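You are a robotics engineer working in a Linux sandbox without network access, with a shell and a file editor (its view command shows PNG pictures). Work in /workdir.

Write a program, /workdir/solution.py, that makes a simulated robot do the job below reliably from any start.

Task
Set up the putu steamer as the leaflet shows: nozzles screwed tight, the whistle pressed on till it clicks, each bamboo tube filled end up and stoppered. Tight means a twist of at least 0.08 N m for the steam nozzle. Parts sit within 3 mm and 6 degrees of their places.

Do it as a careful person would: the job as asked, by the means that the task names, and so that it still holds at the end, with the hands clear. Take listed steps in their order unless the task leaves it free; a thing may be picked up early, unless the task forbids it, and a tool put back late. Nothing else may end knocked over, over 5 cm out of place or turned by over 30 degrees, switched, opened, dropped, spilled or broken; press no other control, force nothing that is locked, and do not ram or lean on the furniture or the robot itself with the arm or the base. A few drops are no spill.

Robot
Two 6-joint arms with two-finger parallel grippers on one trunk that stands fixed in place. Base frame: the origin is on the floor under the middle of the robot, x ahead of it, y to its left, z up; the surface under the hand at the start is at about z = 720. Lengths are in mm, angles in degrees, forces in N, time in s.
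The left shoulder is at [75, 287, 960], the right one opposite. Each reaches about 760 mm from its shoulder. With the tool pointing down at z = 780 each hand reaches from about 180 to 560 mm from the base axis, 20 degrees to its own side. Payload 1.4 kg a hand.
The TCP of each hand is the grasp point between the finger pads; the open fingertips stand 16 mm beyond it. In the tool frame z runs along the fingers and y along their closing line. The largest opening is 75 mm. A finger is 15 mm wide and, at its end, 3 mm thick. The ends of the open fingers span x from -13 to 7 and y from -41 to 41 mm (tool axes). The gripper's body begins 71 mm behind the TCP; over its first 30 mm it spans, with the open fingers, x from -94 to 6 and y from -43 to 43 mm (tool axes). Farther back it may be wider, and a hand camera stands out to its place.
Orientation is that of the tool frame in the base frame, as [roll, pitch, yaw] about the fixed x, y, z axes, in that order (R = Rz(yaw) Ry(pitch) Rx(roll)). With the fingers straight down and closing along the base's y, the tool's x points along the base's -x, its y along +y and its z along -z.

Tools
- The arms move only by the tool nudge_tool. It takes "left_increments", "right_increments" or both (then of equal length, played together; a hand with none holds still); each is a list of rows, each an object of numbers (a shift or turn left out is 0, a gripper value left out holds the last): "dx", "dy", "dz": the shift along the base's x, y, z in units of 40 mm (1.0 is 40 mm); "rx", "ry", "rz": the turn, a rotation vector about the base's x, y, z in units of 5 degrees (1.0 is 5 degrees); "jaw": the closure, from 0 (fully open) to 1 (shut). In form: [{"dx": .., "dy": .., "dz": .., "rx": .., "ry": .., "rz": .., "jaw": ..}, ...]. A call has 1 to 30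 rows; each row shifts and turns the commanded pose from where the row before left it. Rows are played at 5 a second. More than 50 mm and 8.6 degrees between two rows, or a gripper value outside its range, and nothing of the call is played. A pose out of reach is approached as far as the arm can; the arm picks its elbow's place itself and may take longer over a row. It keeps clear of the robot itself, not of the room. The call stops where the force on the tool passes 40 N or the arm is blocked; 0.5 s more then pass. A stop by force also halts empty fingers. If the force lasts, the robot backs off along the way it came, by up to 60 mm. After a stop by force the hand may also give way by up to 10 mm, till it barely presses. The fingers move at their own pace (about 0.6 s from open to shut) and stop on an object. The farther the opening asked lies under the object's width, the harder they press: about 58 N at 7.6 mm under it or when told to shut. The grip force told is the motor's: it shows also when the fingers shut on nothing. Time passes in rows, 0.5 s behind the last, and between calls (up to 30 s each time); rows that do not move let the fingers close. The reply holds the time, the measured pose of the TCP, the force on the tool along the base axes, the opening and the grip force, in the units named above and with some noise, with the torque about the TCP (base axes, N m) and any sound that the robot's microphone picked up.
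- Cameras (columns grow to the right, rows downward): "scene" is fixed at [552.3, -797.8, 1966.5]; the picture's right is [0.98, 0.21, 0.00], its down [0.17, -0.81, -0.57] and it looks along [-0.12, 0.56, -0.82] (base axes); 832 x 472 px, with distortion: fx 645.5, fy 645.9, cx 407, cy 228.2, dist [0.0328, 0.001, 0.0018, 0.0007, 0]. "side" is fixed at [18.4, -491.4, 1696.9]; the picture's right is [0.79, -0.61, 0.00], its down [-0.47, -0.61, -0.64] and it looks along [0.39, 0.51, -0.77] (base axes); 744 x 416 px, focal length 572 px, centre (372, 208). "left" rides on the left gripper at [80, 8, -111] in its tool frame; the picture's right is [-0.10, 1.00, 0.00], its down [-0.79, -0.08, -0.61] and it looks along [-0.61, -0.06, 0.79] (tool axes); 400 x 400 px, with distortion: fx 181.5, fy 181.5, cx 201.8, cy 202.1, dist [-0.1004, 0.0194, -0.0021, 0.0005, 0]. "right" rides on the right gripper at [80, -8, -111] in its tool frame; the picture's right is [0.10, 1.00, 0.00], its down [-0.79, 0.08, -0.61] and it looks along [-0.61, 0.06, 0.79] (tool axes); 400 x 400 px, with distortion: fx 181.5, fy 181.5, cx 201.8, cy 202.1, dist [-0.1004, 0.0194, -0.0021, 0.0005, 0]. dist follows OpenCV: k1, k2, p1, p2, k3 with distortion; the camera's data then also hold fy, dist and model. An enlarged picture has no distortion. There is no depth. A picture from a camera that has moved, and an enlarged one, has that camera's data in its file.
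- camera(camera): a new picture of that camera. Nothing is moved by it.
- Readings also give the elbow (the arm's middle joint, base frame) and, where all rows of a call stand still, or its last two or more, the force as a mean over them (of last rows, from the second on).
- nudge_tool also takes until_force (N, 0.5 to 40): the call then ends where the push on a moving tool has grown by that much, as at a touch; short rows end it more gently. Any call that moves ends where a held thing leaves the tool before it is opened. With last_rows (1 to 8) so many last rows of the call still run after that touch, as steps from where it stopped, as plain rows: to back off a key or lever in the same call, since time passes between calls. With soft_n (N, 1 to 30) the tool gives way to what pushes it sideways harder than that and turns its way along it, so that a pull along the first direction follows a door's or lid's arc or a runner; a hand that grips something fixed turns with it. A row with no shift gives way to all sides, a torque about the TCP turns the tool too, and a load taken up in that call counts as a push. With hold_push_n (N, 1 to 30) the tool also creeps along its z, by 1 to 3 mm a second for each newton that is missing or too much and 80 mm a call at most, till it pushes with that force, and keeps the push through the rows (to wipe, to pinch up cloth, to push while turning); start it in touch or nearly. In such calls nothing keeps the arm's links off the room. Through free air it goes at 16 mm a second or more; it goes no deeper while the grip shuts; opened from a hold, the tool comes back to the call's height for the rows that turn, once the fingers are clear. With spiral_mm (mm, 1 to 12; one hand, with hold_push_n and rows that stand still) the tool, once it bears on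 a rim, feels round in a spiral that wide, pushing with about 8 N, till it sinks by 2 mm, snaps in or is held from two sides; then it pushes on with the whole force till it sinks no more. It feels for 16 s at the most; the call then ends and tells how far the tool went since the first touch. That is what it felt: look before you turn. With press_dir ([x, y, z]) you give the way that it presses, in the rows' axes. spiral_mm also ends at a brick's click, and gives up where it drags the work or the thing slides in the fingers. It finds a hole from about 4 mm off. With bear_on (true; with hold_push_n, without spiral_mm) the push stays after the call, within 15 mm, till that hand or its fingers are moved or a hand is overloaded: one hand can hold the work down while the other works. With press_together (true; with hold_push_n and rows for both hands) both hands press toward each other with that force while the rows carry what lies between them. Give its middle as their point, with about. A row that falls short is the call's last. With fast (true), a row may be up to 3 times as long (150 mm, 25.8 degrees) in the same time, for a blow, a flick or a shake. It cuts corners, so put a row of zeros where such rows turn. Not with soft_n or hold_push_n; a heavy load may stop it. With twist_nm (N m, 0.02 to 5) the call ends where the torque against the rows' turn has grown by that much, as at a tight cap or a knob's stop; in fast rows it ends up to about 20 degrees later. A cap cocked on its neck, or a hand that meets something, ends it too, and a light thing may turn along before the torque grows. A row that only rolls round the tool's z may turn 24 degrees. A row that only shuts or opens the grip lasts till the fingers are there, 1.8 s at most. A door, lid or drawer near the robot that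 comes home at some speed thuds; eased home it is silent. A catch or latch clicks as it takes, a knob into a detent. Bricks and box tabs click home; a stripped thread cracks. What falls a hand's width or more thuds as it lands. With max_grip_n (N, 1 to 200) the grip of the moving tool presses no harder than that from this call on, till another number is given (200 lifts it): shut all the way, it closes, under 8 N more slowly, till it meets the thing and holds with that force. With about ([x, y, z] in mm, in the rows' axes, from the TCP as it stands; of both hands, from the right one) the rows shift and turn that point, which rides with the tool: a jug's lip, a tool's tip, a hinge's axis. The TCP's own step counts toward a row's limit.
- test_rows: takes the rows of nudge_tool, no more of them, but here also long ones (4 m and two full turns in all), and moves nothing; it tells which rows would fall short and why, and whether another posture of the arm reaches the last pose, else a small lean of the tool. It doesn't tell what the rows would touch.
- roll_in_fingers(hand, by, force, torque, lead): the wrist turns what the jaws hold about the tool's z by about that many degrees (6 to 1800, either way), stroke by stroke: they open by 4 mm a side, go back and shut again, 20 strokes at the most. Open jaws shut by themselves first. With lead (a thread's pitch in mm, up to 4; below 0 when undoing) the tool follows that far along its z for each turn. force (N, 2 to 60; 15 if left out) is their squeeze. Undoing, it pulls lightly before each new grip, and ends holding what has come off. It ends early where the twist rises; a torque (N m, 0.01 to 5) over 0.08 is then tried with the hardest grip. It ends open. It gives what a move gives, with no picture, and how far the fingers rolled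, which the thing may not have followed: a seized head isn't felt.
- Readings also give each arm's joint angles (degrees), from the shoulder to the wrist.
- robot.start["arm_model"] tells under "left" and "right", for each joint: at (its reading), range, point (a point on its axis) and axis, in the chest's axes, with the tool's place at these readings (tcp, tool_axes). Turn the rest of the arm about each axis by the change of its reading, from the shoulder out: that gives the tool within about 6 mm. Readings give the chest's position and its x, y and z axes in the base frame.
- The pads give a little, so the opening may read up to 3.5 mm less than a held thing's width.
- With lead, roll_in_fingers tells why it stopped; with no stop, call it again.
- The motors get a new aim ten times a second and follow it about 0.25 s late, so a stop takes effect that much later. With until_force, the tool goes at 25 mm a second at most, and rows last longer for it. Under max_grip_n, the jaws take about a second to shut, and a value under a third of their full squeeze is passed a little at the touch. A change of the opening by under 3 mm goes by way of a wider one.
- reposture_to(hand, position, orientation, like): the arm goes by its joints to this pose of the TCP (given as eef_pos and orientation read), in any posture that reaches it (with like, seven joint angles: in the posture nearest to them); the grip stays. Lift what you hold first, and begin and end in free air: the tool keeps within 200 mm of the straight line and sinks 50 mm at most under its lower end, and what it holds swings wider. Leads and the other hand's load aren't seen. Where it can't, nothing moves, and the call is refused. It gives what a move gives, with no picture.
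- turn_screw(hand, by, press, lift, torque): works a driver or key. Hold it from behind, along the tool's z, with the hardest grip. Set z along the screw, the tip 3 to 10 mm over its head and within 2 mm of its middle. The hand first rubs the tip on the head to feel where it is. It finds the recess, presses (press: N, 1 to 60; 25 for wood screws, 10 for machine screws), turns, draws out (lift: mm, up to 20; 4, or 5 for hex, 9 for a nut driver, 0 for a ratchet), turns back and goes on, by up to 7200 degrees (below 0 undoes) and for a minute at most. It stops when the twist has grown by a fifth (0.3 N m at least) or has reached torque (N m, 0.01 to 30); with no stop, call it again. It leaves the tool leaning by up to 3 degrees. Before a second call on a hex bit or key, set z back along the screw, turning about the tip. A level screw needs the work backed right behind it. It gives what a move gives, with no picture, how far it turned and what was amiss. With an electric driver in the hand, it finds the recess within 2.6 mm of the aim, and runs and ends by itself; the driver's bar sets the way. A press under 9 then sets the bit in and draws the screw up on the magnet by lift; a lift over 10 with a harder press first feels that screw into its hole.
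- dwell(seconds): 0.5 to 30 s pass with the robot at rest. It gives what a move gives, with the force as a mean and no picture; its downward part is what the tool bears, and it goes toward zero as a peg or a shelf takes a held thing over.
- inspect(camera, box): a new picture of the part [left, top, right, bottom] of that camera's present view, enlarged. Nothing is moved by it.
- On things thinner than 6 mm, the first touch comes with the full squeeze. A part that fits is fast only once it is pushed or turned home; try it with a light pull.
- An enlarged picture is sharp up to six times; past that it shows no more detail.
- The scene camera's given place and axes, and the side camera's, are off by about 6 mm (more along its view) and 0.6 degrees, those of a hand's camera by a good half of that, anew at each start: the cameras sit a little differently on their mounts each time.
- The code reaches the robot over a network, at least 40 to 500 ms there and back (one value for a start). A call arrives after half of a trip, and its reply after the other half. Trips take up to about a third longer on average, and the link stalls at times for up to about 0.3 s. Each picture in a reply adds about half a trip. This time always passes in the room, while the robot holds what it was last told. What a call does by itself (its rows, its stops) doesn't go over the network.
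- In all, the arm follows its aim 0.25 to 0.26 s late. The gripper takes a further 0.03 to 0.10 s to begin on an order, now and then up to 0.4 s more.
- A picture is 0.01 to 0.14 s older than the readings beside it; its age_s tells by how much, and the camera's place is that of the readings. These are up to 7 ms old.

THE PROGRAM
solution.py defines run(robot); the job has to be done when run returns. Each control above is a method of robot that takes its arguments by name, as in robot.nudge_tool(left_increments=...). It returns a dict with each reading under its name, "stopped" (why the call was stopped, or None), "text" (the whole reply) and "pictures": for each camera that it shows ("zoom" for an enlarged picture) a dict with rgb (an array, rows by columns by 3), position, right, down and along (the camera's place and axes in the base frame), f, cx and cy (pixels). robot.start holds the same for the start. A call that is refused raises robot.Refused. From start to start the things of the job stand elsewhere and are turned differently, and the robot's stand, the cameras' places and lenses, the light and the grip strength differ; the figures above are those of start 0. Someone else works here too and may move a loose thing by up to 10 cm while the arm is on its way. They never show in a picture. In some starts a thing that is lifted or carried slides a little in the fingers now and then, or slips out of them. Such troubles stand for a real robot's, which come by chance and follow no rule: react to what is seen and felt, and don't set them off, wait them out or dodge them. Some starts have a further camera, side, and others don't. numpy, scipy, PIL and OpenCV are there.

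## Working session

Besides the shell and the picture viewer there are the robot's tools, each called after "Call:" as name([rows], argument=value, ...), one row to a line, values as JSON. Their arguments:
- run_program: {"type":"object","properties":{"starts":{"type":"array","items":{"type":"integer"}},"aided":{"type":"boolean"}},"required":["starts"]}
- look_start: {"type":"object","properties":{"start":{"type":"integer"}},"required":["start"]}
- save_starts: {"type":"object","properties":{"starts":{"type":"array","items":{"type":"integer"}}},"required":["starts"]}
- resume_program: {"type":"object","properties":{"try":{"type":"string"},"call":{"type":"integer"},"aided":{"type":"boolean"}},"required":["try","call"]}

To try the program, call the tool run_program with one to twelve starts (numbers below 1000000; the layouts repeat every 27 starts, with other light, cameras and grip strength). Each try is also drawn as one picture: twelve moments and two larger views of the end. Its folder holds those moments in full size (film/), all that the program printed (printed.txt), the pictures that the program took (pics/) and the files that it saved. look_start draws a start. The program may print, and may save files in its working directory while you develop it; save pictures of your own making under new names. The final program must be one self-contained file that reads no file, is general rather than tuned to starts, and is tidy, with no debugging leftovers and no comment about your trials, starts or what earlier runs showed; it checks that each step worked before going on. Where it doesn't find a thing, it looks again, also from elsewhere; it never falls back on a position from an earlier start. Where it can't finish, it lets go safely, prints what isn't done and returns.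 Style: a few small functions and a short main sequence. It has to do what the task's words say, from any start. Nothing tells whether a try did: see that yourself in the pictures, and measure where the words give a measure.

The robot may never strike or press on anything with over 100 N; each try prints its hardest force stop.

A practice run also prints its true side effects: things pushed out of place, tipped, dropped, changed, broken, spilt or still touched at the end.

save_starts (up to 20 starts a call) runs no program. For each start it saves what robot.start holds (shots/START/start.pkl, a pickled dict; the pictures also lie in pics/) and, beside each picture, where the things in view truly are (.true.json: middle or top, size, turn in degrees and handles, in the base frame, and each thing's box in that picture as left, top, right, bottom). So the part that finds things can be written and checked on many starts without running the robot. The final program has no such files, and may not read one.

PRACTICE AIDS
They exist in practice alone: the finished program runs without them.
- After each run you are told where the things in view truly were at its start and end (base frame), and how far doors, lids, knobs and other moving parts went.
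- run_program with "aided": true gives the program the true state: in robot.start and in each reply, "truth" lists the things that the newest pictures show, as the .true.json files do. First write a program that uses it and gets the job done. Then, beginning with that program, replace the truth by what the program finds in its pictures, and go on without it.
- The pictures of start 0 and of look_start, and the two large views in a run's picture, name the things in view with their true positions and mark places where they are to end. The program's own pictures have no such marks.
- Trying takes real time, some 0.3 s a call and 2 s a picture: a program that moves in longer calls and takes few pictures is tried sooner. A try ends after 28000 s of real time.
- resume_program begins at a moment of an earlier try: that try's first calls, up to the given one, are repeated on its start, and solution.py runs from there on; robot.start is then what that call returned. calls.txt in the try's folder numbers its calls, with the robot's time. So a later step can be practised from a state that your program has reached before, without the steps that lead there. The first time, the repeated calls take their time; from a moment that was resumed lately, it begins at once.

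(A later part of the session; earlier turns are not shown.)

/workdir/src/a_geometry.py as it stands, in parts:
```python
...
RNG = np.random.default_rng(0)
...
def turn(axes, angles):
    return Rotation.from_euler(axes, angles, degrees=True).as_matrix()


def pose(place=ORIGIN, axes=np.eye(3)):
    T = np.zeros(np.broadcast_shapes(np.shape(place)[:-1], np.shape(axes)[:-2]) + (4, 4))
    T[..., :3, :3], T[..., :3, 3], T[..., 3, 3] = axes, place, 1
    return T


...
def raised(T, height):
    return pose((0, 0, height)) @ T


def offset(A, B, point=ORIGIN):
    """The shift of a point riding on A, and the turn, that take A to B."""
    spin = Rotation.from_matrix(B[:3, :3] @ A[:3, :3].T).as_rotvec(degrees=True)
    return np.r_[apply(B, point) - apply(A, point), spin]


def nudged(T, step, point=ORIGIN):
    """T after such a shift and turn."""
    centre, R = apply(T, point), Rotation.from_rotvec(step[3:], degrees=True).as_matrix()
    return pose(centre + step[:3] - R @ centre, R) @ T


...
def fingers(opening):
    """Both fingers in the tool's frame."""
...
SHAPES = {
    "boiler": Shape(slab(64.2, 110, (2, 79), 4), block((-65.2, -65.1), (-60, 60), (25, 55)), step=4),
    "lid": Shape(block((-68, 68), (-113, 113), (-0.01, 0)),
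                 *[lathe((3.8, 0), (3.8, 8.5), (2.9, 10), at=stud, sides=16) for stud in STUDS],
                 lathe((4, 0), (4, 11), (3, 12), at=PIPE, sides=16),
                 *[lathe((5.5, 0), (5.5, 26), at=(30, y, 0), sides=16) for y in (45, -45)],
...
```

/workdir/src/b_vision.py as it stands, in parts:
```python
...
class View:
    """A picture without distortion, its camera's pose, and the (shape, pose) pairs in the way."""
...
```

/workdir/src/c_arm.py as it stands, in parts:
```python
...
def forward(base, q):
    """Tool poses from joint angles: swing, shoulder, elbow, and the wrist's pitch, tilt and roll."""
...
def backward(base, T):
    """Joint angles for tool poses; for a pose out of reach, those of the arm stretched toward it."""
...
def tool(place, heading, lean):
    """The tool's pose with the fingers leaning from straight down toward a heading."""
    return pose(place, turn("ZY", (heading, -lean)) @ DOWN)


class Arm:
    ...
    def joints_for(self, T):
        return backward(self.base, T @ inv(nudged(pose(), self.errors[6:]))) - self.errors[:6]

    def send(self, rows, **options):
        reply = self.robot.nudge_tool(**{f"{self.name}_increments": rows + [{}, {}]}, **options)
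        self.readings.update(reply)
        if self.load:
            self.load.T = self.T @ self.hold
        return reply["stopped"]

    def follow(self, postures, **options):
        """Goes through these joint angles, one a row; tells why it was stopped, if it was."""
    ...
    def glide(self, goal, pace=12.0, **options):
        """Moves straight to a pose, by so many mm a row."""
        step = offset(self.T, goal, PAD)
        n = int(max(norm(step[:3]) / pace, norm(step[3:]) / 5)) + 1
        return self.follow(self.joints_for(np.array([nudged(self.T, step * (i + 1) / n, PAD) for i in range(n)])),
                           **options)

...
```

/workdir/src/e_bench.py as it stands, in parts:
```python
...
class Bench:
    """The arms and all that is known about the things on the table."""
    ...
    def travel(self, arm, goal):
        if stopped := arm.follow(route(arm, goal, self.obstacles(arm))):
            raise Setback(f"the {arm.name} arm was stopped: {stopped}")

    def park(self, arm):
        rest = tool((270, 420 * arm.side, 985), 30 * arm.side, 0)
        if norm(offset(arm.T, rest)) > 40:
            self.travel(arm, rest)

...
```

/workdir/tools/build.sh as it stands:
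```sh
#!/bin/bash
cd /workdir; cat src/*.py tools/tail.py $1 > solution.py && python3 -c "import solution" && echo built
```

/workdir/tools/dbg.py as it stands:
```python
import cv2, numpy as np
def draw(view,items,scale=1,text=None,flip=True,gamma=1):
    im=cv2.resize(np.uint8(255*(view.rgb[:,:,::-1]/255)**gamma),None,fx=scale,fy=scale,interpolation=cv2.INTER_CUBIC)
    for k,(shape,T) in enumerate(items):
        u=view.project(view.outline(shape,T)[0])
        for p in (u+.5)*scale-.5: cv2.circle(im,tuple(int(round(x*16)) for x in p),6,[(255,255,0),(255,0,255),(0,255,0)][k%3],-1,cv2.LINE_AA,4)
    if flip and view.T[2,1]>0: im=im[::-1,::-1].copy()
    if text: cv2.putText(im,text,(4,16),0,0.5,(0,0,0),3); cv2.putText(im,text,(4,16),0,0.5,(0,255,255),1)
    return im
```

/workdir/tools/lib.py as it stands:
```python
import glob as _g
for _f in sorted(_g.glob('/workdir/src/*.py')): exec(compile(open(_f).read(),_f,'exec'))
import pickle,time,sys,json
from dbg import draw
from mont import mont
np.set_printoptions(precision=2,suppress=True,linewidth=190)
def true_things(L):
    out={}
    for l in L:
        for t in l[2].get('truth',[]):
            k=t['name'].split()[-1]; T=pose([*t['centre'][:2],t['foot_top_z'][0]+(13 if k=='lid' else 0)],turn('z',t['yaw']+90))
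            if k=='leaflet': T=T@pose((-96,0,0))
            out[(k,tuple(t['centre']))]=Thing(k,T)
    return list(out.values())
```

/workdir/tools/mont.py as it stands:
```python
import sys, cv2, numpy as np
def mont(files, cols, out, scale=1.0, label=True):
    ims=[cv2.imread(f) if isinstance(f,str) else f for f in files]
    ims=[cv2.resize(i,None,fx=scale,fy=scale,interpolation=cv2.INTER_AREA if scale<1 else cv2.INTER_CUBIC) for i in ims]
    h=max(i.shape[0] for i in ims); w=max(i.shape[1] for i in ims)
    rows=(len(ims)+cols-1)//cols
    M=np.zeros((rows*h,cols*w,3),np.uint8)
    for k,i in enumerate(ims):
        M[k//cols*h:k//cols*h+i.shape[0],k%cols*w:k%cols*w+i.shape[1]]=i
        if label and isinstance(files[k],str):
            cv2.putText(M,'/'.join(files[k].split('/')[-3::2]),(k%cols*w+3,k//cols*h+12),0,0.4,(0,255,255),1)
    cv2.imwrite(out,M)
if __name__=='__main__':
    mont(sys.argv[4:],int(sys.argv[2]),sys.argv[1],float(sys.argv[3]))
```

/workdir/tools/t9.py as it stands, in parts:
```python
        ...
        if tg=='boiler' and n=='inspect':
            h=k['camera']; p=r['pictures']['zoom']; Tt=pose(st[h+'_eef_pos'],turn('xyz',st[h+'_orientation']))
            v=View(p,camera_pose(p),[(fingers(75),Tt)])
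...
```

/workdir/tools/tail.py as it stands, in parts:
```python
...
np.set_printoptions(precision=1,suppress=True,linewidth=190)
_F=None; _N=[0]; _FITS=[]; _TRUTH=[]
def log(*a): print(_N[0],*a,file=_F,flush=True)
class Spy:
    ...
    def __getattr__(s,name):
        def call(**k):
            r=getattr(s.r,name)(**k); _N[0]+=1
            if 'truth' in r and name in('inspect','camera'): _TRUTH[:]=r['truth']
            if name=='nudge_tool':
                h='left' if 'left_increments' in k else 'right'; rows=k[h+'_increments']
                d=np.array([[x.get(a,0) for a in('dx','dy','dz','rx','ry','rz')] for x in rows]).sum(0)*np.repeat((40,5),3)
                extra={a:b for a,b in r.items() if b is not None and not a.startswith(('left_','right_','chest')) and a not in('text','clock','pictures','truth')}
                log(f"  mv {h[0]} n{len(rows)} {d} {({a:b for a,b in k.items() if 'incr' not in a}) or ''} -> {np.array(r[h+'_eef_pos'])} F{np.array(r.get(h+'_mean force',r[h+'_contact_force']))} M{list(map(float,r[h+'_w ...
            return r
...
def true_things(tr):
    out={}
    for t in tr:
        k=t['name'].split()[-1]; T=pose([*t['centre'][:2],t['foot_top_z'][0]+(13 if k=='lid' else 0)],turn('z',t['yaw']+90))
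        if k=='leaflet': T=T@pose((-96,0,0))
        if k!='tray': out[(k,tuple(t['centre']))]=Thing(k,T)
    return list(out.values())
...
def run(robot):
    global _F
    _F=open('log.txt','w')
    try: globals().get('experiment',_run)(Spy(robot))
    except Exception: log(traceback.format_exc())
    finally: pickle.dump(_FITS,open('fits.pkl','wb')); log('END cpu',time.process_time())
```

```bash
cd /workdir && cut -c1-210 $(ls -d runs/* | tail -1)/log.txt
```

```text
1   mv l n18 [-51.5 330.2  30.1  -0.3  -0.2  30.3]  -> [271.2 419.7 983.2] F[ 1.1  0.9 -0.3] M[0.01, 0.0, 0.05] w75.0 g0.0 t4 {"left joints allow a turn about the tool's z of": [120.0, -120.0]}
2   mv l n3 [0 0 0 0 0 0] {'max_grip_n': 200} -> [271.2 419.7 983.2] F[ 0.9  0.5 -0.2] M[0.03, 0.0, 0.03] w75.0 g0.0 t6 {"left joints allow a turn about the tool's z of": [120.0, -120.0]}
3  see fingers q0.83 at[267.3 420.1 981.4] tilt179.8 d[-3.9  0.4 -1.8  0.   0.  -0. ] sd[0.2 0.1 0.5]
4   mv r n13 [ -74.5 -227.2   30.4   -0.3    0.2  -30.3]  -> [ 270.9 -421.5  984.7] F[ 1.4 -0.9  0.6] M[0.0, 0.02, 0.0] w75.0 g0.0 t10 {"right joints allow a turn about the tool's z of": [120.0, -120.0]}
5   mv r n3 [0 0 0 0 0 0] {'max_grip_n': 200} -> [ 270.9 -421.5  984.7] F[ 1.4 -0.7  0.5] M[-0.03, -0.02, 0.0] w75.0 g0.0 t11 {"right joints allow a turn about the tool's z of": [120.0, -120.0]}
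6  see fingers q0.83 at[ 275.3 -418.9  979.4] tilt179.7 d[ 4.4  2.6 -5.3  0.  -0.  -0. ] sd[0.2 0.1 0.6]
7   mv r n25 [ 209.5  414.2 -101.9   -0.6  -13.7   55.4]  -> [479.4  -5.6 883. ] F[-0.4  0.2  0.6] M[-0.03, 0.02, 0.02] w75.0 g0.0 t18 {"right joints allow a turn about the tool's z of": [110.0, -130.0]}
8  see boiler q0.91 at[523.5  -4.4 722.4] tilt0.5 d[ 2.6 -2.   2.4 -0.5  0.2 -1.3] sd[0.2 0.2 0.5] ([521.0, -2.0, 760.0], 0)
8    learn 0.2 [ 0.   0.3  0.1 -0.8  0.3 -0.1  0.  -0.   0.  -0.  -0.   0. ] [525.7  -0.9 720.    0.7]
9   mv r n10 [  8.1 -45.7  -6.7   7.8  -7.   39.4]  -> [487.1 -52.2 874.8] F[ 3.3  1.7 -0. ] M[-0.01, 0.01, -0.01] w75.0 g0.1 t21 {"right joints allow a turn about the tool's z of": [160.0, -80.0]}
10  see boiler q0.74 at[524.   -1.5 722. ] tilt0.4 d[-1.5 -0.4  1.9 -0.3  0.3  0.1] sd[0.2 0.2 0.4] ([521.0, -2.0, 760.0], 0)
10    learn 2.7 [-0.   0.3  0.2 -1.   0.5  0.4  0.5 -0.3  0.1  0.1 -0.1  0. ] [524.8  -0.4 720.2   1.2]
11   mv r n14 [-13.3  61.4   9.   -6.    2.  -64.8]  -> [474.4  11.5 886.8] F[-0.9 -1.2 -0.2] M[0.0, 0.02, 0.05] w75.0 g0.1 t26 {"right joints allow a turn about the tool's z of": [80.0, -160.0]}
12  see boiler q0.91 at[524.2   1.7 720.1] tilt0.3 d[-0.2  2.2 -1.2  0.2 -0.4  0.1] sd[0.2 0.2 0.3] ([521.0, -2.0, 760.0], 0)
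12    learn 1.8 [-0.   0.2  0.3 -0.8  0.7  0.9  0.1 -0.1  0.4  0.1 -0.1 -0. ] [523.8   0.7 720.3   1.8]
13   mv r n9 [-35.5 -37.2 -29.5   4.9 -19.   23.4]  -> [438.5 -26.9 855.1] F[ 0.9  1.1 -0.6] M[0.0, -0.03, -0.01] w75.0 g0.1 t29 {"right joints allow a turn about the tool's z of": [110.0, -130.0]}
14  see boiler q0.89 at[523.   -0.3 720.9] tilt0.2 d[-0.3 -2.   0.8  0.2  0.1 -0.5] sd[0.3 0.2 0.3] ([521.0, -2.0, 760.0], 0)
14    learn 2.6 [-0.   0.4 -0.1 -0.5  0.8  1.5  0.3  0.   0.6 -0.  -0.2 -0. ] [523.5   1.  720.5   2.4]
15   mv r n23 [-171.1 -393.   132.     1.6   36.7  -56.1]  -> [ 268.5 -420.6  986.5] F[ 0.3 -0.5 -0.5] M[0.0, -0.01, 0.0] w75.0 g0.0 t36 {"right joints allow a turn about the tool's z of": [120.0, -120.0]}
16   mv l n25 [ 208.7 -404.7  -97.8    0.5  -14.1  -55.2]  -> [479.3  15.3 886.3] F[ 0.1 -0.2 -0.2] M[-0.03, 0.05, -0.03] w75.0 g0.0 t41 {"left joints allow a turn about the tool's z of": [130.0, -110.0]}
17  see boiler q0.89 at[520.4  10.7 717.8] tilt3.5 d[-1.5  8.3 -3.2  2.8  2.1 -1.6] sd[0.2 0.2 0.5] ([521.0, -2.0, 760.0], 0)
17    learn 2.6 [-0.6  0.   0.  -3.  -0.7  1.3  0.2 -0.1  0.1  0.  -0.1 -0. ] [531.9 -11.4 720.6   0.8]
18   mv l n10 [ 13.   43.9 -12.6  -6.5  -4.6 -39.5]  -> [491.3  58.9 873. ] F[ 1.4 -0.7 -0.3] M[0.02, 0.01, 0.02] w75.0 g0.1 t45 {"left joints allow a turn about the tool's z of": [80.0, -160.0]}
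19  see boiler q0.78 at[530.8  -9.7 721.4] tilt0.7 d[-1.   1.2  0.7  0.6  0.   0.2] sd[0.2 0.2 0.4] ([521.0, -2.0, 760.0], 0)
19    learn 2.2 [-0.5  0.1  0.  -3.2 -1.3  1.   0.5  0.3  0.1 -0.1 -0.3 -0. ] [532.  -11.8 720.7   0.8]
20   mv l n14 [-21.4 -60.4   9.    9.    0.1  64. ]  -> [470.3  -1.5 885.2] F[-2.4  2.1 -0.5] M[0.01, 0.03, -0.01] w75.0 g0.1 t49 {"left joints allow a turn about the tool's z of": [160.0, -80.0]}
21  see boiler q0.90 at[530.6 -12.4 719.5] tilt0.4 d[-1.  -1.3 -1.8  0.3  0.2 -0.2] sd[0.2 0.2 0.3] ([521.0, -2.0, 760.0], 0)
21    learn 2.3 [-0.5 -0.   0.2 -3.4 -1.2  1.2  0.1  0.3  0.4  0.1 -0.3 -0. ] [532.3 -12.3 720.7   0.9]
22   mv l n9 [-31.1  37.1 -36.1  -5.3 -18.2 -24.5]  -> [438.4  36.  846.4] F[ 1.7 -1.6 -0.5] M[0.03, 0.01, 0.04] w75.0 g0.1 t53 {"left joints allow a turn about the tool's z of": [130.0, -110.0]}
23  see boiler q0.89 at[531.6 -11.1 719.9] tilt0.1 d[-0.1  1.8 -0.1 -0.3 -0.2  0.5] sd[0.3 0.2 0.3] ([521.0, -2.0, 760.0], 0)
23    learn 2.3 [-0.5  0.3 -0.5 -3.1 -1.2  0.9 -0.1  0.1  0.5  0.1 -0.2 -0. ] [533.1 -13.4 720.6   0.7]
24   mv l n23 [-184.5  381.8  141.5   -2.5   37.1   56.1]  -> [255.5 417.7 988.7] F[ 0.  -0.3 -0.9] M[-0.02, -0.02, -0.02] w75.0 g0.0 t59 {"left joints allow a turn about the tool's z of": [120.0, -120.0]}
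24 PLAN lid left lean 40 merit 0.78 [508. 357. 737.] [533.2 -13.  803.3]
25   mv l n3 [0 0 0 0 0 0] {'max_grip_n': 200} -> [255.6 417.2 989.5] F[0.8 0.5 0. ] M[-0.01, 0.01, -0.02] w29.0 g0.1 t62 {"left joints allow a turn about the tool's z of": [120.0, -120.0]}
26   mv l n22 [ 227.1  -53.7 -177.3   35.7  -31.2 -112.3]  -> [480.7 365.4 813.4] F[0.1 0.2 0.9] M[-0.05, 0.01, 0.02] w29.0 g0.0 t67 {"left joints allow a turn about the tool's z of": [20.0, -220.0]}
27  see lid q0.93 at[523.6 346.4 732.9] tilt0.3 d[ 15.7 -10.6  -4.1   0.2   0.3  -0.9] sd[0.2 0.3 0.6] ([508.0, 357.0, 750.0], 0)
28  see lid q0.93 at[523.7 346.6 733.2] tilt0.4 d[ 0.1  0.2  0.4 -0.   0.1  0.1] sd[0.2 0.2 0.5] ([508.0, 357.0, 750.0], 0)
29   mv l n9 [ 27.9 -11.4 -16.2   0.6   0.   -1. ] {'until_force': 15} -> [508.6 353.  796. ] F[-1.7  0.4  0.9] M[0.02, 0.05, -0.07] w29.0 g0.0 t71 {"left joints allow a turn about the tool's z of": [20.0, -210
30  see lid q0.94 at[523.9 346.7 733.4] tilt0.3 d[ 0.2  0.1  0.1 -0.1 -0.  -0.1] sd[0.2 0.2 0.4] ([508.0, 357.0, 750.0], 0)
31  see lid q0.94 at[523.8 346.7 733.4] tilt0.3 d[-0.1  0.1 -0.  -0.  -0.   0. ] sd[0.2 0.2 0.4] ([508.0, 357.0, 750.0], 0)
32   mv l n11 [ 28.3   1.8 -32.3  -0.4  -0.3   0.4] {'until_force': 15} -> [536.3 354.8 763.9] F[-1.6 -0.2  1.6] M[0.02, 0.02, -0.05] w29.0 g0.1 t76 {"left joints allow a turn about the tool's z of": [20.0, -21
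33  see lid q0.91 at[523.5 348.1 732.6] tilt0.1 d[-0.4  1.4 -0.8  0.  -0.2  0.3] sd[0.3 0.3 0.4] ([508.0, 357.0, 750.0], 0)
34   mv l n3 [ 0.2  1.5 -0.9 -0.2 -0.5  0.3] {'until_force': 15} -> [538.3 355.3 763.4] F[ 0.2 -0.3  1.1] M[-0.01, 0.02, -0.01] w29.0 g0.0 t78 {"left joints allow a turn about the tool's z of": [20.0, -210.0]}
35  see lid q0.91 at[523.6 348.5 732.6] tilt0.1 d[ 0.   0.4  0.  -0.  -0.1  0.1] sd[0.3 0.3 0.4] ([508.0, 357.0, 750.0], 0)
36   mv l n3 [-1.8  1.4 -0.4 -0.2  0.4  0.2] {'until_force': 15} -> [537.2 357.6 763. ] F[ 0.6 -0.2 -0.2] M[0.03, 0.0, -0.03] w29.0 g0.1 t80 {"left joints allow a turn about the tool's z of": [20.0, -210.0]}
37  see lid q0.92 at[523.6 348.6 733. ] tilt0.1 d[ 0.1  0.1  0.4 -0.1  0.1  0. ] sd[0.3 0.3 0.4] ([508.0, 357.0, 750.0], 0)
38  see lid q0.92 at[523.7 348.6 733.1] tilt0.1 d[ 0.1 -0.   0.1  0.   0.1  0. ] sd[0.3 0.3 0.4] ([508.0, 357.0, 750.0], 0)
39   mv l n4 [ 3.3 -0.6 -4.1 -0.1  0.3 -0.1] {'until_force': 15} -> [540.4 357.  759.9] F[-2.1 -0.3  1.1] M[0.0, -0.06, 0.01] w29.0 g0.1 t83 {"left joints allow a turn about the tool's z of": [20.0, -210.0]}
40  see lid q0.91 at[523.6 348.4 732.7] tilt0.1 d[-0.1 -0.2 -0.5 -0.  -0.1 -0.1] sd[0.3 0.3 0.4] ([508.0, 357.0, 750.0], 0)
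41   mv l n3 [ 0.1 -0.3 -1.4  0.1  0.1 -0.1] {'until_force': 15} -> [539.6 357.5 758.4] F[-0.7 -0.2  1.3] M[0.02, -0.01, 0.04] w29.0 g0.1 t85 {"left joints allow a turn about the tool's z of": [20.0, -210.0]}
42  see lid q0.91 at[523.5 348.8 732.7] tilt0.1 d[-0.1  0.4  0.   0.1  0.1  0.1] sd[0.3 0.3 0.4] ([508.0, 357.0, 750.0], 0)
43   mv l n3 [0 0 0 0 0 0] {'max_grip_n': 58} -> [540.3 356.8 757.8] F[ 0.1 -0.2  0.3] M[0.16, -0.06, -0.01] w11.5 g58.8 t88 {"left joints allow a turn about the tool's z of": [20.0, -210.0]}
44   mv l n3 [0 0 0 0 0 0] {'max_grip_n': 58} -> [540.2 356.8 757.8] F[ 0.1 -0.1  0.3] M[0.24, -0.06, -0.03] w11.5 g59.6 t89 {"left joints allow a turn about the tool's z of": [20.0, -210.0]}
45   mv l n7 [-0.  -0.  24.9  0.  -0.  -0. ]  -> [533.2 355.3 775.1] F[ 1.  -0.1 -4.5] M[0.03, -0.09, -0.02] w11.5 g59.2 t91 {"left joints allow a turn about the tool's z of": [20.0, -210.0]}
46  see lid q0.87 at[516. 346. 751.] tilt1.6 d[ 0.1 -0.8  0.3 -0.4 -0.7  0.3] sd[0.3 0.3 0.5] ([500.0, 356.0, 766.0], 2)
47   mv l n20 [  24.9 -352.6  102.9    2.8   -2.8   -1.3]  -> [561.   2. 879.] F[-3.2  2.7 -2.8] M[-0.01, -0.07, 0.02] w11.5 g58.3 t97 {"left joints allow a turn about the tool's z of": [60.0, -180.0]}
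48   mv r n19 [105.2 251.8 -87.   10.8 -56.9  75.6]  -> [ 372.4 -168.2  901.5] F[0.5 0.  0.7] M[-0.01, 0.02, -0.05] w75.0 g0.1 t102 {"right joints allow a turn about the tool's z of": [150.0, -90.0]}
49  see lid q0.82 at[538.  -11.3 845.4] tilt2.3 d[ 1.2  2.1 -4.1  0.6 -2.5  0.3] sd[1.3 1.3 0.4] ([525.0, -3.0, 861.0], 2)
50  see boiler q0.75 at[530.9 -13.5 720.3] tilt0.4 d[-2.5 -0.4  0.  -0.1 -0.3 -0.4] sd[0.4 0.4 0.3] ([521.0, -2.0, 760.0], 0)
50    learn 2.6 [-1.7  0.6 -0.5 -0.2  0.7  1.1  0.4 -0.2  0.7  0.  -0.2  0. ] [532.8 -13.2 720.6   0.2]
51  see lid q0.83 at[540.3 -11.9 845.5] tilt2.0 d[ 2.5 -0.7  0.1  0.2  0.4 -0.3] sd[1.2 1.1 0.3] ([525.0, -3.0, 861.0], 2)
52   mv l n6 [ -7.5  -1.1 -17.7  -0.6   1.8  -0.2] {'until_force': 15} -> [552.6   3.8 861.5] F[-0.1  0.1 -3. ] M[0.03, -0.08, -0.02] w11.5 g58.7 t106 {"left joints allow a turn about the tool's z of": [60.0, -
53  see boiler q0.73 at[531.2 -14.2 720.3] tilt0.7 d[-0.2 -0.5 -0.1 -0.3  0.7 -0. ] sd[0.4 0.4 0.4] ([521.0, -2.0, 760.0], 0)
53    learn 4.6 [-1.8  0.4 -0.4 -0.3  0.8  1.1  0.7 -0.4  0.9  0.1 -0.3  0. ] [532.5 -13.7 720.9   0.2]
54  see lid q0.81 at[531.1  -8.6 828.6] tilt0.9 d[ 0.2  1.6  0.4  0.1 -0.3  0.2] sd[1.1 1.1 0.4] ([518.0, 1.0, 843.0], 1)
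55   mv l n4 [ 1.6 -4.9 -0.8 -1.   1.2 -0.8] {'until_force': 15} -> [555.6  -1.6 862. ] F[-2.2  2.2 -3. ] M[-0.02, -0.1, 0.03] w11.5 g59.0 t109 {"left joints allow a turn about the tool's z of": [60.0, -180.0]}
56  see boiler q0.73 at[531.  -14.7 720.5] tilt0.7 d[-0.  -0.3  0.  -0.   0.1 -0. ] sd[0.4 0.4 0.4] ([521.0, -2.0, 760.0], 0)
56    learn 4.2 [-1.8  0.3 -0.3 -0.3  0.9  1.2  0.9 -0.4  1.   0.2 -0.3  0. ] [532.2 -14.  721.1   0.2]
57  see lid q0.83 at[533.7 -15.1 829.8] tilt0.5 d[ 0.  -0.7  0.2  0.1 -0.2 -0. ] sd[1.1 1.1 0.4] ([519.0, -6.0, 845.0], 1)
58   mv l n3 [-1.6  0.7 -1.3  0.2  0.5 -0.2] {'until_force': 15} -> [554.   -0.2 859. ] F[ 1.7 -2.1 -3.2] M[0.02, -0.11, -0.01] w11.5 g59.6 t112 {"left joints allow a turn about the tool's z of": [60.0, -180.0]
59  see boiler q0.74 at[531.  -14.7 720.5] tilt0.6 d[ 0.1  0.  -0.2  0.   0.1 -0. ] sd[0.4 0.4 0.4] ([521.0, -2.0, 760.0], 0)
59    learn 3.4 [-1.8  0.2 -0.2 -0.3  1.   1.2  1.  -0.5  1.1  0.2 -0.3  0. ] [532.1 -14.2 721.2   0.2]
60  see lid q0.81 at[531.4 -14.2 826.7] tilt0.5 d[-0.5 -0.6 -0.3 -0.  -0.1 -0.1] sd[1.1 1.1 0.4] ([517.0, -5.0, 842.0], 1)
61   mv l n3 [ 0.7 -0.1  1.9  0.   0.1 -0.1] {'until_force': 15} -> [552.9  -0.9 859.6] F[ 0.1 -0.2 -3.6] M[-0.05, -0.11, -0.01] w11.5 g58.6 t115 {"left joints allow a turn about the tool's z of": [60.0, -180.0
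62  see boiler q0.75 at[531.2 -14.7 720.6] tilt0.6 d[ 0.1  0.  -0.1 -0.   0.   0. ] sd[0.4 0.4 0.4] ([521.0, -2.0, 760.0], 0)
62    learn 2.9 [-1.9  0.2 -0.1 -0.4  1.   1.2  1.1 -0.5  1.1  0.3 -0.3  0. ] [532.  -14.3 721.4   0.2]
63  see lid q0.81 at[530.6 -14.9 828.4] tilt0.7 d[ 0.6 -0.2  1.   0.  -0.1  0.1] sd[1.1 1.1 0.4] ([517.0, -6.0, 843.0], 1)
64  see boiler q0.73 at[531.2 -14.8 720.8] tilt0.5 d[ 0. -0.  0.  0. -0. -0.] sd[0.4 0.4 0.4] ([521.0, -2.0, 760.0], 0)
64    learn 2.1 [-1.9  0.1 -0.1 -0.4  1.1  1.2  1.2 -0.5  1.1  0.3 -0.3  0. ] [531.9 -14.4 721.5   0.1]
65  see lid q0.82 at[530.5 -15.1 828.7] tilt0.7 d[-0.2 -0.2  0.3  0.  -0.  -0. ] sd[1.1 1.1 0.4] ([517.0, -6.0, 843.0], 1)
66   mv l n5 [  1.2   0.7 -10.7   0.   -0.3   0.2] {'until_force': 15} -> [553.8  -0.3 850.1] F[ 0.2 -0.2 -2.7] M[0.02, -0.08, -0.02] w11.5 g59.8 t120 {"left joints allow a turn about the tool's z of": [60.0, -
67  see boiler q0.74 at[530.9 -14.6 720.9] tilt0.5 d[-0.3  0.2 -0.1 -0.   0.   0.1] sd[0.4 0.4 0.5] ([521.0, -2.0, 760.0], 0)
67    learn 1.8 [-1.9  0.1 -0.  -0.4  1.1  1.2  1.3 -0.5  1.1  0.3 -0.3  0. ] [531.9 -14.5 721.5   0.1]
68  see lid q0.81 at[530.4 -14.5 817.7] tilt0.6 d[-1.   0.1 -1.5  0.1  0.  -0.1] sd[1.1 1.1 0.4] ([517.0, -6.0, 832.0], 1)
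69   mv l n3 [ 1.   0.3  0.4  0.  -0.2  0.3] {'until_force': 15} -> [555.   -0.7 851.1] F[-2.8  2.6 -3.1] M[0.03, -0.08, 0.02] w11.5 g58.6 t123 {"left joints allow a turn about the tool's z of": [60.0, -180.0]}
70  see boiler q0.74 at[530.9 -14.9 721.1] tilt0.4 d[-0.1 -0.2  0.1 -0.  -0.1 -0.1] sd[0.4 0.4 0.4] ([521.0, -2.0, 760.0], 0)
70    learn 1.4 [-1.9  0.1 -0.  -0.4  1.1  1.2  1.3 -0.5  1.1  0.4 -0.4  0. ] [531.8 -14.6 721.6   0.1]
71  see lid q0.80 at[531.9 -15.3 819.4] tilt0.6 d[ 0.2 -0.2  0.7 -0.1 -0.1 -0.1] sd[1.1 1.1 0.4] ([518.0, -6.0, 834.0], 1)
72   mv l n3 [-0.5  0.7 -1.1  0.3 -0.   0.1] {'until_force': 15} -> [555.2  -0.3 851.1] F[-3.1  3.4 -3. ] M[0.0, -0.05, 0.01] w11.5 g58.8 t126 {"left joints allow a turn about the tool's z of": [60.0, -180.0]}
73  see boiler q0.74 at[530.9 -14.9 721.1] tilt0.4 d[ 0.   0.  -0.1  0.   0.1  0. ] sd[0.4 0.4 0.5] ([521.0, -2.0, 760.0], 0)
73    learn 1.4 [-1.9  0.1  0.  -0.4  1.1  1.2  1.4 -0.6  1.1  0.4 -0.4  0. ] [531.7 -14.7 721.7   0.1]
74  see lid q0.79 at[532.2 -14.8 819.5] tilt0.2 d[-0.  -0.   0.2 -0.  -0.  -0. ] sd[1.1 1.1 0.4] ([519.0, -5.0, 834.0], 1)
75   mv l n3 [-0.6  0.3 -1.4  0.   0.2  0.1] {'until_force': 15} -> [555.3   0.2 849.2] F[-1.6  1.1 -2.5] M[0.0, -0.05, 0.0] w11.5 g58.3 t129 {"left joints allow a turn about the tool's z of": [60.0, -180.0]}
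76  see boiler q0.74 at[531.1 -15.  721.1] tilt0.3 d[ 0.1 -0.  -0.1 -0.  -0.1  0. ] sd[0.4 0.4 0.5] ([521.0, -2.0, 760.0], 0)
76    learn 1.1 [-1.9  0.1  0.  -0.4  1.2  1.2  1.4 -0.6  1.1  0.4 -0.4  0. ] [531.7 -14.7 721.7   0.1]
77  see lid q0.81 at[532.3 -14.5 817.5] tilt0.2 d[ 0.  -0.3 -0.1  0.  -0.   0.1] sd[1.1 1.1 0.4] ([519.0, -5.0, 832.0], 1)
78  see boiler q0.73 at[531.  -15.  721.2] tilt0.3 d[-0. -0. -0.  0.  0.  0.] sd[0.4 0.4 0.5] ([521.0, -2.0, 760.0], 0)
78    learn 0.7 [-1.9  0.   0.  -0.4  1.2  1.2  1.4 -0.6  1.1  0.4 -0.4  0. ] [531.7 -14.7 721.7   0.1]
79  see lid q0.78 at[532.4 -14.5 817.6] tilt0.1 d[ 0.1 -0.   0.1  0.  -0.   0. ] sd[1.1 1.1 0.4] ([519.0, -5.0, 832.0], 1)
80   mv l n18 [ -0.9  -0.2 -15.4  -0.1   0.1  -0. ] {'until_force': 8} -> [555.    0.4 837.9] F[ 0.3 -0.2  1.4] M[0.03, 0.2, -0.04] w11.5 g59.0 t136 {"left joints allow a turn about the tool's z of": [60.0, -18
81  see boiler q0.79 at[531.2 -15.  721.5] tilt0.1 d[-0.1 -0.1  0.3  0.1 -0.2 -0.1] sd[0.5 0.5 0.5] ([521.0, -2.0, 760.0], 0)
81    learn 0.3 [-1.9  0.   0.  -0.4  1.2  1.2  1.4 -0.6  1.1  0.4 -0.4  0. ] [531.6 -14.7 721.7   0.1]
82  see lid q0.71 at[530.6 -13.9 808. ] tilt1.4 d[-1.3  0.1  2.   0.6  1.8  0.3] sd[1.1 1.1 0.5] ([519.0, -3.0, 823.0], 3)
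82 SEAT [-0.6  1.1  3.4  0.9  1.2  0.6]
83   mv l n3 [0 0 0 0 0 0] {'max_grip_n': 200} -> [555.8   0.9 837.6] F[ 0.5 -0.5  0.7] M[0.04, 0.01, 0.04] w29.4 g0.0 t139 {"left joints allow a turn about the tool's z of": [60.0, -180.0]}
84   mv l n7 [-29.9   0.1  40.1   0.1  -0.1  -0. ]  -> [528.2   0.2 874.9] F[ 2.4 -1.7 -0.1] M[-0.02, -0.03, -0.03] w29.4 g0.0 t142 {"left joints allow a turn about the tool's z of": [60.0, -170.0]}
85   mv l n28 [-273.9  418.3  112.4  -31.4   22.   118.9]  -> [253.1 419.7 989.6] F[0.3 0.3 0.4] M[0.03, -0.01, -0.01] w29.4 g0.0 t148 {"left joints allow a turn about the tool's z of": [120.0, -120.0]}
86  see boiler q0.82 at[531.4 -15.1 721.3] tilt0.1 d[ 0.3 -0.1 -0.2 -0.   0.1 -0. ] sd[0.5 0.5 0.5] ([521.0, -2.0, 760.0], 0)
86    learn 0.2 [-1.9  0.   0.  -0.4  1.2  1.2  1.4 -0.6  1.2  0.4 -0.4  0. ] [531.6 -14.7 721.7   0.1]
87  see lid q0.85 at[528.7 -15.9 808.1] tilt2.9 d[-2.1 -2.3  0.4 -0.4  1.8 -0.5] sd[1.  1.  0.4] ([519.0, -3.0, 822.0], 4)
87 SEAT [-2.7 -0.8  3.7  0.3  2.9  0.2]
88  see lid q0.84 at[527.8 -16.8 808.5] tilt3.0 d[-0.9 -0.8  0.4 -0.   0.1 -0.1] sd[1.  1.  0.4] ([519.0, -3.0, 822.0], 4)
88    learn 84.2 [-1.9  0.   0.  -0.4  1.2  1.2  1.4 -0.6  1.2  0.4 -0.4  0. ] [531.6 -14.7 804.7   0.1]
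88 END cpu 11.695489507
```

```bash
cd /workdir && python3 - <<'E'
s=open('tools/tail.py').read()
s=s.replace("_TRUTH=[]\n","_TRUTH=[]; _MV=[]\n",1)
s=s.replace("a.startswith(('left_','right_','chest'))","a.startswith(('left_','right_','chest')) and 'joints allow' not in a")
s=s.replace("                d=np.array([[x.get","                _MV.append((_N[0],h,k,{a:b for a,b in r.items() if a not in('pictures','truth')}))\n                d=np.array([[x.get")
s=s.replace("finally: pickle.dump(_FITS","finally: pickle.dump(({a:b for a,b in robot.start.items() if a!='pictures'},_MV),open('moves.pkl','wb')); pickle.dump(_FITS")
open('tools/tail.py','w').write(s)
E
cat > tools/x2.py <<'E'
def experiment(robot):
    bench=Bench(robot); bench.things+=true_things(robot.start['truth'])
    for arm in bench.arms: bench.park(arm)
    for arm in bench.arms:
        G=tool((500,100*arm.side,900),-25*arm.side,35)
        bench.travel(arm,G); E=[]
        for i in range(8):
            G=pose(RNG.normal(size=3))@G; arm.glide(G); e=offset(G,arm.T)[:3]; arm.send([{}]*8); E.append([e,offset(G,arm.T)[:3]-e])
        log('RES plain rms, creep',np.sqrt((np.array(E)**2).mean(0)).round(2).tolist()); E=[]
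        for i in range(9):
            G=pose(RNG.normal(size=3))@G; q=arm.joints_for(G); s=np.sign(arm.joints_for(raised(G,10))-q)*(.4,.4,.4,1,1,1)
            if i==0: s0=s
            arm.follow(q+np.outer([1,1,.6,.3,0],s0)); e=offset(G,arm.T)[:3]; arm.send([{}]*8); E.append([e,offset(G,arm.T)[:3]-e])
        log('RES backoff rms, creep',np.sqrt((np.array(E[1:])**2).mean(0)).round(2).tolist(),np.array(E[1:]).mean(0).round(2).tolist())
        q=arm.q
        for j in range(6):
            for d in (1,-1):
                for k in range(3): arm.follow(np.array([arm.q+np.eye(6)[j]*d*(.15 if j<3 else .4)]))
        bench.park(arm)
E
tools/build.sh tools/x2.py
cat > tools/t12.py <<'E'
from lib import *
def jac(base,q):
    T=forward(base,q); return np.array([offset(T,forward(base,q+np.eye(6)[j]*.01)) for j in range(6)])*100*np.r_[[.001*57.3]*3,1,1,1]
def series(run,hand):
    st,MV=pickle.load(open(run+'/moves.pkl','rb')); base=np.array([60,300 if hand=='left' else -300,960])
    rp=lambda r:pose(r[hand+'_eef_pos'],turn('xyz',r[hand+'_orientation'])); aim=rp(st); out=[]
    for n,h,k,r in MV:
        if h!=hand: continue
        for x in k[h+'_increments']: aim=nudged(aim,np.array([x.get(a,0) for a in('dx','dy','dz','rx','ry','rz')])*np.repeat((40,5),3))
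        if r['stopped']: aim=rp(r)
        q=backward(base,rp(r)); out.append((n,q,backward(base,aim)-q,jac(base,q)@np.r_[r.get(h+'_mean force',r[h+'_contact_force']),r[h+'_wrist_torque']]))
    return out
if __name__=='__main__':
  for run in sys.argv[1:]:
    for hand in('left','right'):
        o=series(run,hand); D=np.array([x[2] for x in o]); Tq=np.array([x[3] for x in o])
        print(run,hand,'defl mean',D.mean(0),'sd',D.std(0)); print('   tau sd',Tq.std(0),'K',np.array([-np.polyfit(np.radians(D[:,j]),Tq[:,j],1)[0] for j in range(6)]).round(0),'corr',np.array([np.corrcoef(D[:,j],Tq[:,j])[0,1] for j in range(6)]))
E
```

```text
built
```

Call:
run_program(starts=[2,31], aided=true)

```text
start 2: the program ran to its end; ended at 273 s after 146 calls; force stops 0; side effects: none; picture: runs/010_start2/film.png
truly, at the start (base frame, mm): putu boiler middle [521.0, -8.0, 760.0], turned -89.0 degrees; boiler lid middle [399.0, 381.0, 750.0], turned -75.0 degrees; bamboo tube middle [360.0, -166.0, 752.0], turned 65.0 degrees; wooden stopper middle [447.0, -206.0, 740.0], turned -90.0 degrees; bamboo tube middle [527.0, -284.0, 756.0], turned -90.0 degrees; wooden stopper middle [454.0, -268.0, 740.0], turned 56.0 degrees; bamboo tube middle [430.0, -440.0, 756.0], turned -64.0 degrees; wooden stopper middle [499.0, -544.0, 736.0], turned 177.0 degrees; steam nozzle middle [394.0, 96.0, 733.0], turned 64.0 degrees; steam nozzle middle [392.0, -15.0, 733.0], turned -136.0 degrees; steam nozzle middle [332.0, -54.0, 733.0], turned 102.0 degrees; steam whistle middle [364.0, -316.0, 738.0], turned -90.0 degrees; red putu tray middle [411.0, 338.0, 726.0], turned -75.0 degrees; red bamboo tray middle [493.0, -316.0, 726.0], turned -90.0 degrees
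truly, at the end (base frame, mm): putu boiler middle [521.0, -8.0, 760.0], turned -89.0 degrees; boiler lid middle [399.0, 381.0, 750.0], turned -75.0 degrees; bamboo tube middle [360.0, -166.0, 752.0], turned 65.0 degrees; wooden stopper middle [447.0, -206.0, 740.0], turned -90.0 degrees; bamboo tube middle [527.0, -284.0, 756.0], turned -90.0 degrees; wooden stopper middle [454.0, -268.0, 740.0], turned 56.0 degrees; bamboo tube middle [430.0, -440.0, 756.0], turned -64.0 degrees; wooden stopper middle [499.0, -544.0, 736.0], turned 177.0 degrees; steam nozzle middle [394.0, 96.0, 733.0], turned 64.0 degrees; steam nozzle middle [392.0, -15.0, 733.0], turned -136.0 degrees; steam nozzle middle [332.0, -54.0, 733.0], turned 102.0 degrees; steam whistle middle [364.0, -316.0, 738.0], turned -90.0 degrees; red putu tray middle [411.0, 338.0, 726.0], turned -75.0 degrees; red bamboo tray middle [493.0, -316.0, 726.0], turned -90.0 degrees

start 31: the program ran to its end; ended at 268 s after 146 calls; force stops 0; side effects: none; picture: runs/010_start31/film.png
truly, at the start (base frame, mm): putu boiler middle [523.0, -59.0, 760.0], turned -97.0 degrees; boiler lid middle [499.0, 216.0, 750.0], turned -99.0 degrees; bamboo tube middle [316.0, -209.0, 752.0], turned -57.0 degrees; wooden stopper middle [430.0, -254.0, 740.0], turned -7.0 degrees; bamboo tube middle [527.0, -334.0, 756.0], turned -90.0 degrees; wooden stopper middle [614.0, -341.0, 736.0], turned -162.0 degrees; bamboo tube middle [527.0, -412.0, 756.0], turned -90.0 degrees; wooden stopper middle [700.0, -387.0, 736.0], turned -164.0 degrees; steam nozzle middle [306.0, 125.0, 733.0], turned -24.0 degrees; steam nozzle middle [337.0, 200.0, 733.0], turned 49.0 degrees; steam nozzle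 middle [408.0, 9.0, 733.0], turned -96.0 degrees; steam whistle middle [565.0, -524.0, 742.0], turned -42.0 degrees; red bamboo tray middle [493.0, -366.0, 726.0], turned -90.0 degrees; red putu tray middle [493.0, 254.0, 726.0], turned -90.0 degrees
truly, at the end (base frame, mm): putu boiler middle [523.0, -59.0, 760.0], turned -97.0 degrees; boiler lid middle [499.0, 216.0, 750.0], turned -99.0 degrees; bamboo tube middle [316.0, -209.0, 752.0], turned -57.0 degrees; wooden stopper middle [430.0, -254.0, 740.0], turned -7.0 degrees; bamboo tube middle [527.0, -334.0, 756.0], turned -90.0 degrees; wooden stopper middle [614.0, -341.0, 736.0], turned -162.0 degrees; bamboo tube middle [527.0, -412.0, 756.0], turned -90.0 degrees; wooden stopper middle [700.0, -387.0, 736.0], turned -164.0 degrees; steam nozzle middle [306.0, 125.0, 733.0], turned -24.0 degrees; steam nozzle middle [337.0, 200.0, 733.0], turned 49.0 degrees; steam nozzle middle [408.0, 9.0, 733.0], turned -96.0 degrees; steam whistle middle [565.0, -524.0, 742.0], turned -42.0 degrees; red bamboo tray middle [493.0, -366.0, 726.0], turned -90.0 degrees; red putu tray middle [493.0, 254.0, 726.0], turned -90.0 degrees
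```

```bash
cd /workdir && grep -h -A3 "RES\|Trace" runs/010*/log.txt | grep -v " mv "; python3 tools/t12.py runs/010*
```

```text
19 RES plain rms, creep [[0.92, 0.65, 1.56], [0.11, 0.06, 0.09]]
--
37 RES backoff rms, creep [[0.32, 0.4, 0.67], [0.08, 0.06, 0.14]] [[0.08, -0.02, 0.16], [-0.04, 0.01, -0.11]]
--
91 RES plain rms, creep [[0.6, 0.37, 0.71], [0.09, 0.04, 0.12]]
--
109 RES backoff rms, creep [[0.57, 0.74, 0.84], [0.07, 0.09, 0.15]] [[-0.01, -0.03, -0.09], [-0.03, 0.01, -0.11]]
--
19 RES plain rms, creep [[0.95, 0.64, 1.42], [0.55, 0.12, 0.64]]
--
37 RES backoff rms, creep [[0.41, 0.34, 1.02], [0.07, 0.06, 0.11]] [[0.22, -0.13, 0.1], [-0.0, -0.01, -0.09]]
--
91 RES plain rms, creep [[0.66, 0.36, 1.15], [0.13, 0.19, 0.19]]
--
109 RES backoff rms, creep [[0.49, 0.78, 1.0], [0.09, 0.07, 0.12]] [[0.05, -0.02, 0.02], [-0.02, 0.0, -0.08]]
runs/010_start2 left defl mean [-0.05 -0.12  0.15 -0.27  0.01 -0.01] sd [0.07 0.15 0.2  0.24 0.15 0.17]
   tau sd [0.1  0.21 0.47 0.33 0.04 0.03] K [ 12.   6. -10.  11.   2.   1.] corr [-0.16 -0.08  0.07 -0.13 -0.12 -0.16]
runs/010_start2 right defl mean [-0.04 -0.12  0.2  -0.3   0.    0.05] sd [0.09 0.16 0.28 0.34 0.16 0.17]
   tau sd [0.08 0.2  0.42 0.29 0.03 0.02] K [11.  5.  4.  4.  0.  2.] corr [-0.21 -0.07 -0.04 -0.08 -0.01 -0.3 ]
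runs/010_start31 left defl mean [-0.   -0.12  0.17 -0.36  0.06 -0.15] sd [0.08 0.12 0.24 0.27 0.14 0.22]
   tau sd [0.1  0.23 0.54 0.38 0.04 0.03] K [ 12.   6. -31.   6.   0.   2.] corr [-0.16 -0.06  0.24 -0.07 -0.   -0.29]
runs/010_start31 right defl mean [-0.01 -0.04  0.17 -0.3  -0.03 -0.03] sd [0.08 0.17 0.26 0.32 0.19 0.2 ]
   tau sd [0.09 0.24 0.47 0.32 0.04 0.03] K [  3.  13. -22.  16.   3.   2.] corr [-0.04 -0.15  0.22 -0.29 -0.25 -0.32]
```

```bash
cd /workdir && cat > tools/t13.py <<'E'
from t12 import *
st,MV=pickle.load(open('runs/010_start31/moves.pkl','rb'))
hand='left'; rp=lambda r:pose(r[hand+'_eef_pos'],turn('xyz',r[hand+'_orientation'])); aim=rp(st); prev=aim; base=np.array([60,300,960])
for n,h,k,r in MV:
    if h!=hand: continue
    a0=aim
    for x in k[h+'_increments']: aim=nudged(aim,np.array([x.get(a,0) for a in('dx','dy','dz','rx','ry','rz')])*np.repeat((40,5),3))
    if 3<=n<38 and n%2==1: print(n,'read-aim',offset(aim,rp(r)).round(1),'F',r['left_mean force'])
    if 44<=n<62: print(n,'cmd',(backward(base,aim)-backward(base,a0))[1:4],'moved',(backward(base,rp(r))-backward(base,prev))[1:4])
    prev=rp(r)
print(MV[5][3]['text'][:1500])
E
python3 tools/t13.py
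```

```text
3 read-aim [-2.3 -0.9 -0.1 -0.   0.3  0.2] F [-2.21, 0.61, -0.18]
5 read-aim [-1.3 -0.2 -0.5 -0.2  0.4  0.3] F [-2.14, 0.53, 0.03]
7 read-aim [-1.  -0.6 -0.5 -0.2  0.3  0.1] F [-1.18, 0.67, -0.49]
9 read-aim [ 0.2 -0.3  0.6 -0.2  0.1  0. ] F [-1.96, 0.59, -0.14]
11 read-aim [-0.7 -0.1 -1.  -0.   0.2 -0.2] F [1.66, -0.47, 0.17]
13 read-aim [-1.   0.1 -2.1  0.1  0.5 -0.2] F [2.25, -0.79, -0.15]
15 read-aim [-1.3  0.9 -2.7  0.2  0.8 -0.3] F [2.35, -0.71, 0.07]
17 read-aim [-1.9 -0.  -2.1  0.3  0.4 -0.2] F [2.27, -0.86, 0.02]
19 read-aim [-1.3 -0.6 -0.6  0.1  0.1 -0.2] F [0.88, -0.44, 0.01]
21 read-aim [-1.3  0.5  0.4  0.1  0.4 -0.1] F [-1.27, 0.28, 0.18]
23 read-aim [-1.3  0.5 -0.4  0.1  0.5 -0. ] F [0.96, -0.27, 0.22]
25 read-aim [-1.5  0.6  0.6  0.   0.5 -0.1] F [0.4, -0.09, 0.52]
27 read-aim [-1.   0.7 -0.2 -0.   0.3 -0. ] F [0.51, -0.43, 0.61]
29 read-aim [-0.9  0.4  0.8  0.1  0.3 -0. ] F [-0.63, 0.41, 0.6]
31 read-aim [-1.1  0.2 -0.3  0.3  0.2  0. ] F [0.01, 0.06, 0.49]
33 read-aim [-0.7  0.4  0.7  0.1  0.5  0. ] F [-1.35, 0.37, 0.17]
35 read-aim [-0.6  0.2 -0.4  0.1  0.5  0.2] F [-1.32, 0.51, 0.18]
37 read-aim [ 0.4 -0.7  0.6 -0.1  0.4  0.3] F [-1.64, 0.6, 0.12]
44 cmd [0.15 0.   0.  ] moved [-0.04  0.4  -0.26]
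45 cmd [0.15 0.   0.  ] moved [-0.01  0.2  -0.19]
46 cmd [ 0.15 -0.    0.  ] moved [ 0.17 -0.12 -0.06]
47 cmd [-0.15  0.   -0.  ] moved [ 0.08 -0.51  0.13]
48 cmd [-0.15  0.    0.  ] moved [-0.16  0.39 -0.13]
49 cmd [-0.15 -0.    0.  ] moved [ 0.01 -0.12  0.1 ]
50 cmd [-0.    0.15  0.  ] moved [-0.02  0.25 -0.03]
51 cmd [-0.    0.15  0.  ] moved [-0.14  0.36 -0.12]
52 cmd [-0.    0.15  0.  ] moved [-0.12  0.31 -0.09]
53 cmd [ 0.   -0.15 -0.  ] moved [ 0.05 -0.07  0.02]
54 cmd [ 0.   -0.15 -0.  ] moved [ 0.04 -0.49 -0.05]
55 cmd [ 0.   -0.15 -0.  ] moved [ 0.03 -0.41  0.18]
56 cmd [-0.   0.   0.4] moved [ 0.03 -0.11  0.18]
57 cmd [ 0.  -0.   0.4] moved [-0.02  0.1   0.42]
58 cmd [0.  0.  0.4] moved [-0.    0.12  0.19]
59 cmd [-0.  -0.  -0.4] moved [-0.04 -0.38  0.22]
60 cmd [-0.   0.  -0.4] moved [ 0.11 -0.06 -0.04]
61 cmd [ 0.  -0.  -0.4] moved [-0.1   0.67 -0.88]
clock: 17.8
left_eef_pos: [500.4, 99.0, 900.9]
left_orientation: [180.0, 35.1, 154.8]
left_contact_force: [-0.8, 0.7, 0.7]
left_mean force: [-1.14, 1.04, -0.84]
left_wrist_torque: [-0.05, -0.02, 0.04]
left_width: 75.1
left_gripper_force: 0.0
left_joint angles: [24.4, 27.2, 0.0, 93.2, 24.6, 89.6, -0.6]
left_elbow: [188.0, 242.1, 1194.9]
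right_eef_pos: [271.0, -420.5, 983.8]
right_orientation: [-179.7, 0.1, 149.9]
right_contact_force: [-0.2, -0.9, -1.2]
right_mean force: [-0.33, 0.26, -0.56]
right_wrist_torque: [0.0, -0.01, -0.03]
right_width: 75.1
right_gripper_force: 0.1
right_joint angles: [-29.7, 3.1, 0.0, 100.5, 76.3, 90.3, 0.4]
right_elbow: [89.9, -316.9, 1223.9]
left joints allow a turn about the tool's z of: [120.0, -120.0]
chest position: [0.0, 0.1, 960.2]
chest axes: [[1.0, 0.0, 0.0], [0.0, 1.0, 0.0], [0.0, 0.0, 1.0]]
```

```bash
cd /workdir && cat > tools/t14.py <<'E'
from lib import *
for run in ('006_start1','007_start7'):
    L=pickle.load(open(f'runs/{run}/log.pkl','rb')); aim={h:np.array(L[0][2][h+'_eef_pos'],float) for h in('left','right')}; c=0
    for n,k,r,st,tg in L:
        if n!='nudge_tool': continue
        h='left' if 'left_increments' in k else 'right'
        d=np.sum([[x.get(a,0)*40 for a in('dx','dy','dz')] for x in k[h+'_increments']],0); aim[h]=aim[h]+d
        p=np.array(r[h+'_eef_pos'])
        if p[2]<755 and c<22 and (r[h+'_contact_force'][2]>2 or r['stopped']): c+=1; print(run[:3],h[0],'pitch',round(r[h+'_orientation'][1]),'dz',d[2].round(1),'z',p[2],'read-aim',(p-aim[h]).round(1),'F',np.round(r[h+'_contact_force'],1),bool(r['stopped']))
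        if r['stopped']: aim[h]=p
E
python3 tools/t14.py
```

```text
007 l pitch 35 dz -3.0 z 739.1 read-aim [-1.9  0.6  1.1] F [-4.2  0.8 10.9] False
007 l pitch 35 dz -3.0 z 738.4 read-aim [-2.1  0.5  3.4] F [-10.5  -0.5  27.2] False
007 l pitch 35 dz -3.0 z 738.9 read-aim [-2.   0.3  6.9] F [-7.  -0.9 16.1] True
007 l pitch 35 dz -4.0 z 737.5 read-aim [-0.3  0.2  2.6] F [-14.8  -0.7  34.2] False
007 l pitch 35 dz -4.0 z 738.0 read-aim [-0.4  0.4  7.1] F [-10.8  -0.3  26.4] True
007 l pitch 35 dz -4.0 z 738.7 read-aim [0.1 0.5 4.7] F [-7.8  0.  18.6] True
007 l pitch 35 dz -5.0 z 739.0 read-aim [ 0.1 -0.4  5.3] F [-6.9  0.  15.4] True
007 l pitch 35 dz -5.0 z 738.1 read-aim [-0.8  1.2 -0.9] F [-5.4 -0.5  9.4] False
```

```bash
cd /workdir && cat >> tools/lib.py <<'E'
def fits(run):
    out=[]
    for n,kind,p,C,B,E,S,T,q,tr in pickle.load(open(run+'/fits.pkl','rb')):
        out.append((n,kind,View(p,C,[(SHAPES[k] if isinstance(k,str) else fingers(k),b) for k,b in B]),E,S,T,q,tr))
    return out
E
cat > tools/t15.py <<'E'
from lib import *
F={f[0]:f for f in fits('runs/009_start1')}
a=F[79]; b=F[78]
mont([draw(a[2],[(SHAPES['lid'],a[5])],2)[150:700],draw(b[2],[(SHAPES['boiler'],b[5])],2)[100:650]],2,'v/a.png')
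E
python3 tools/t15.py
```

```text
(no output)
```

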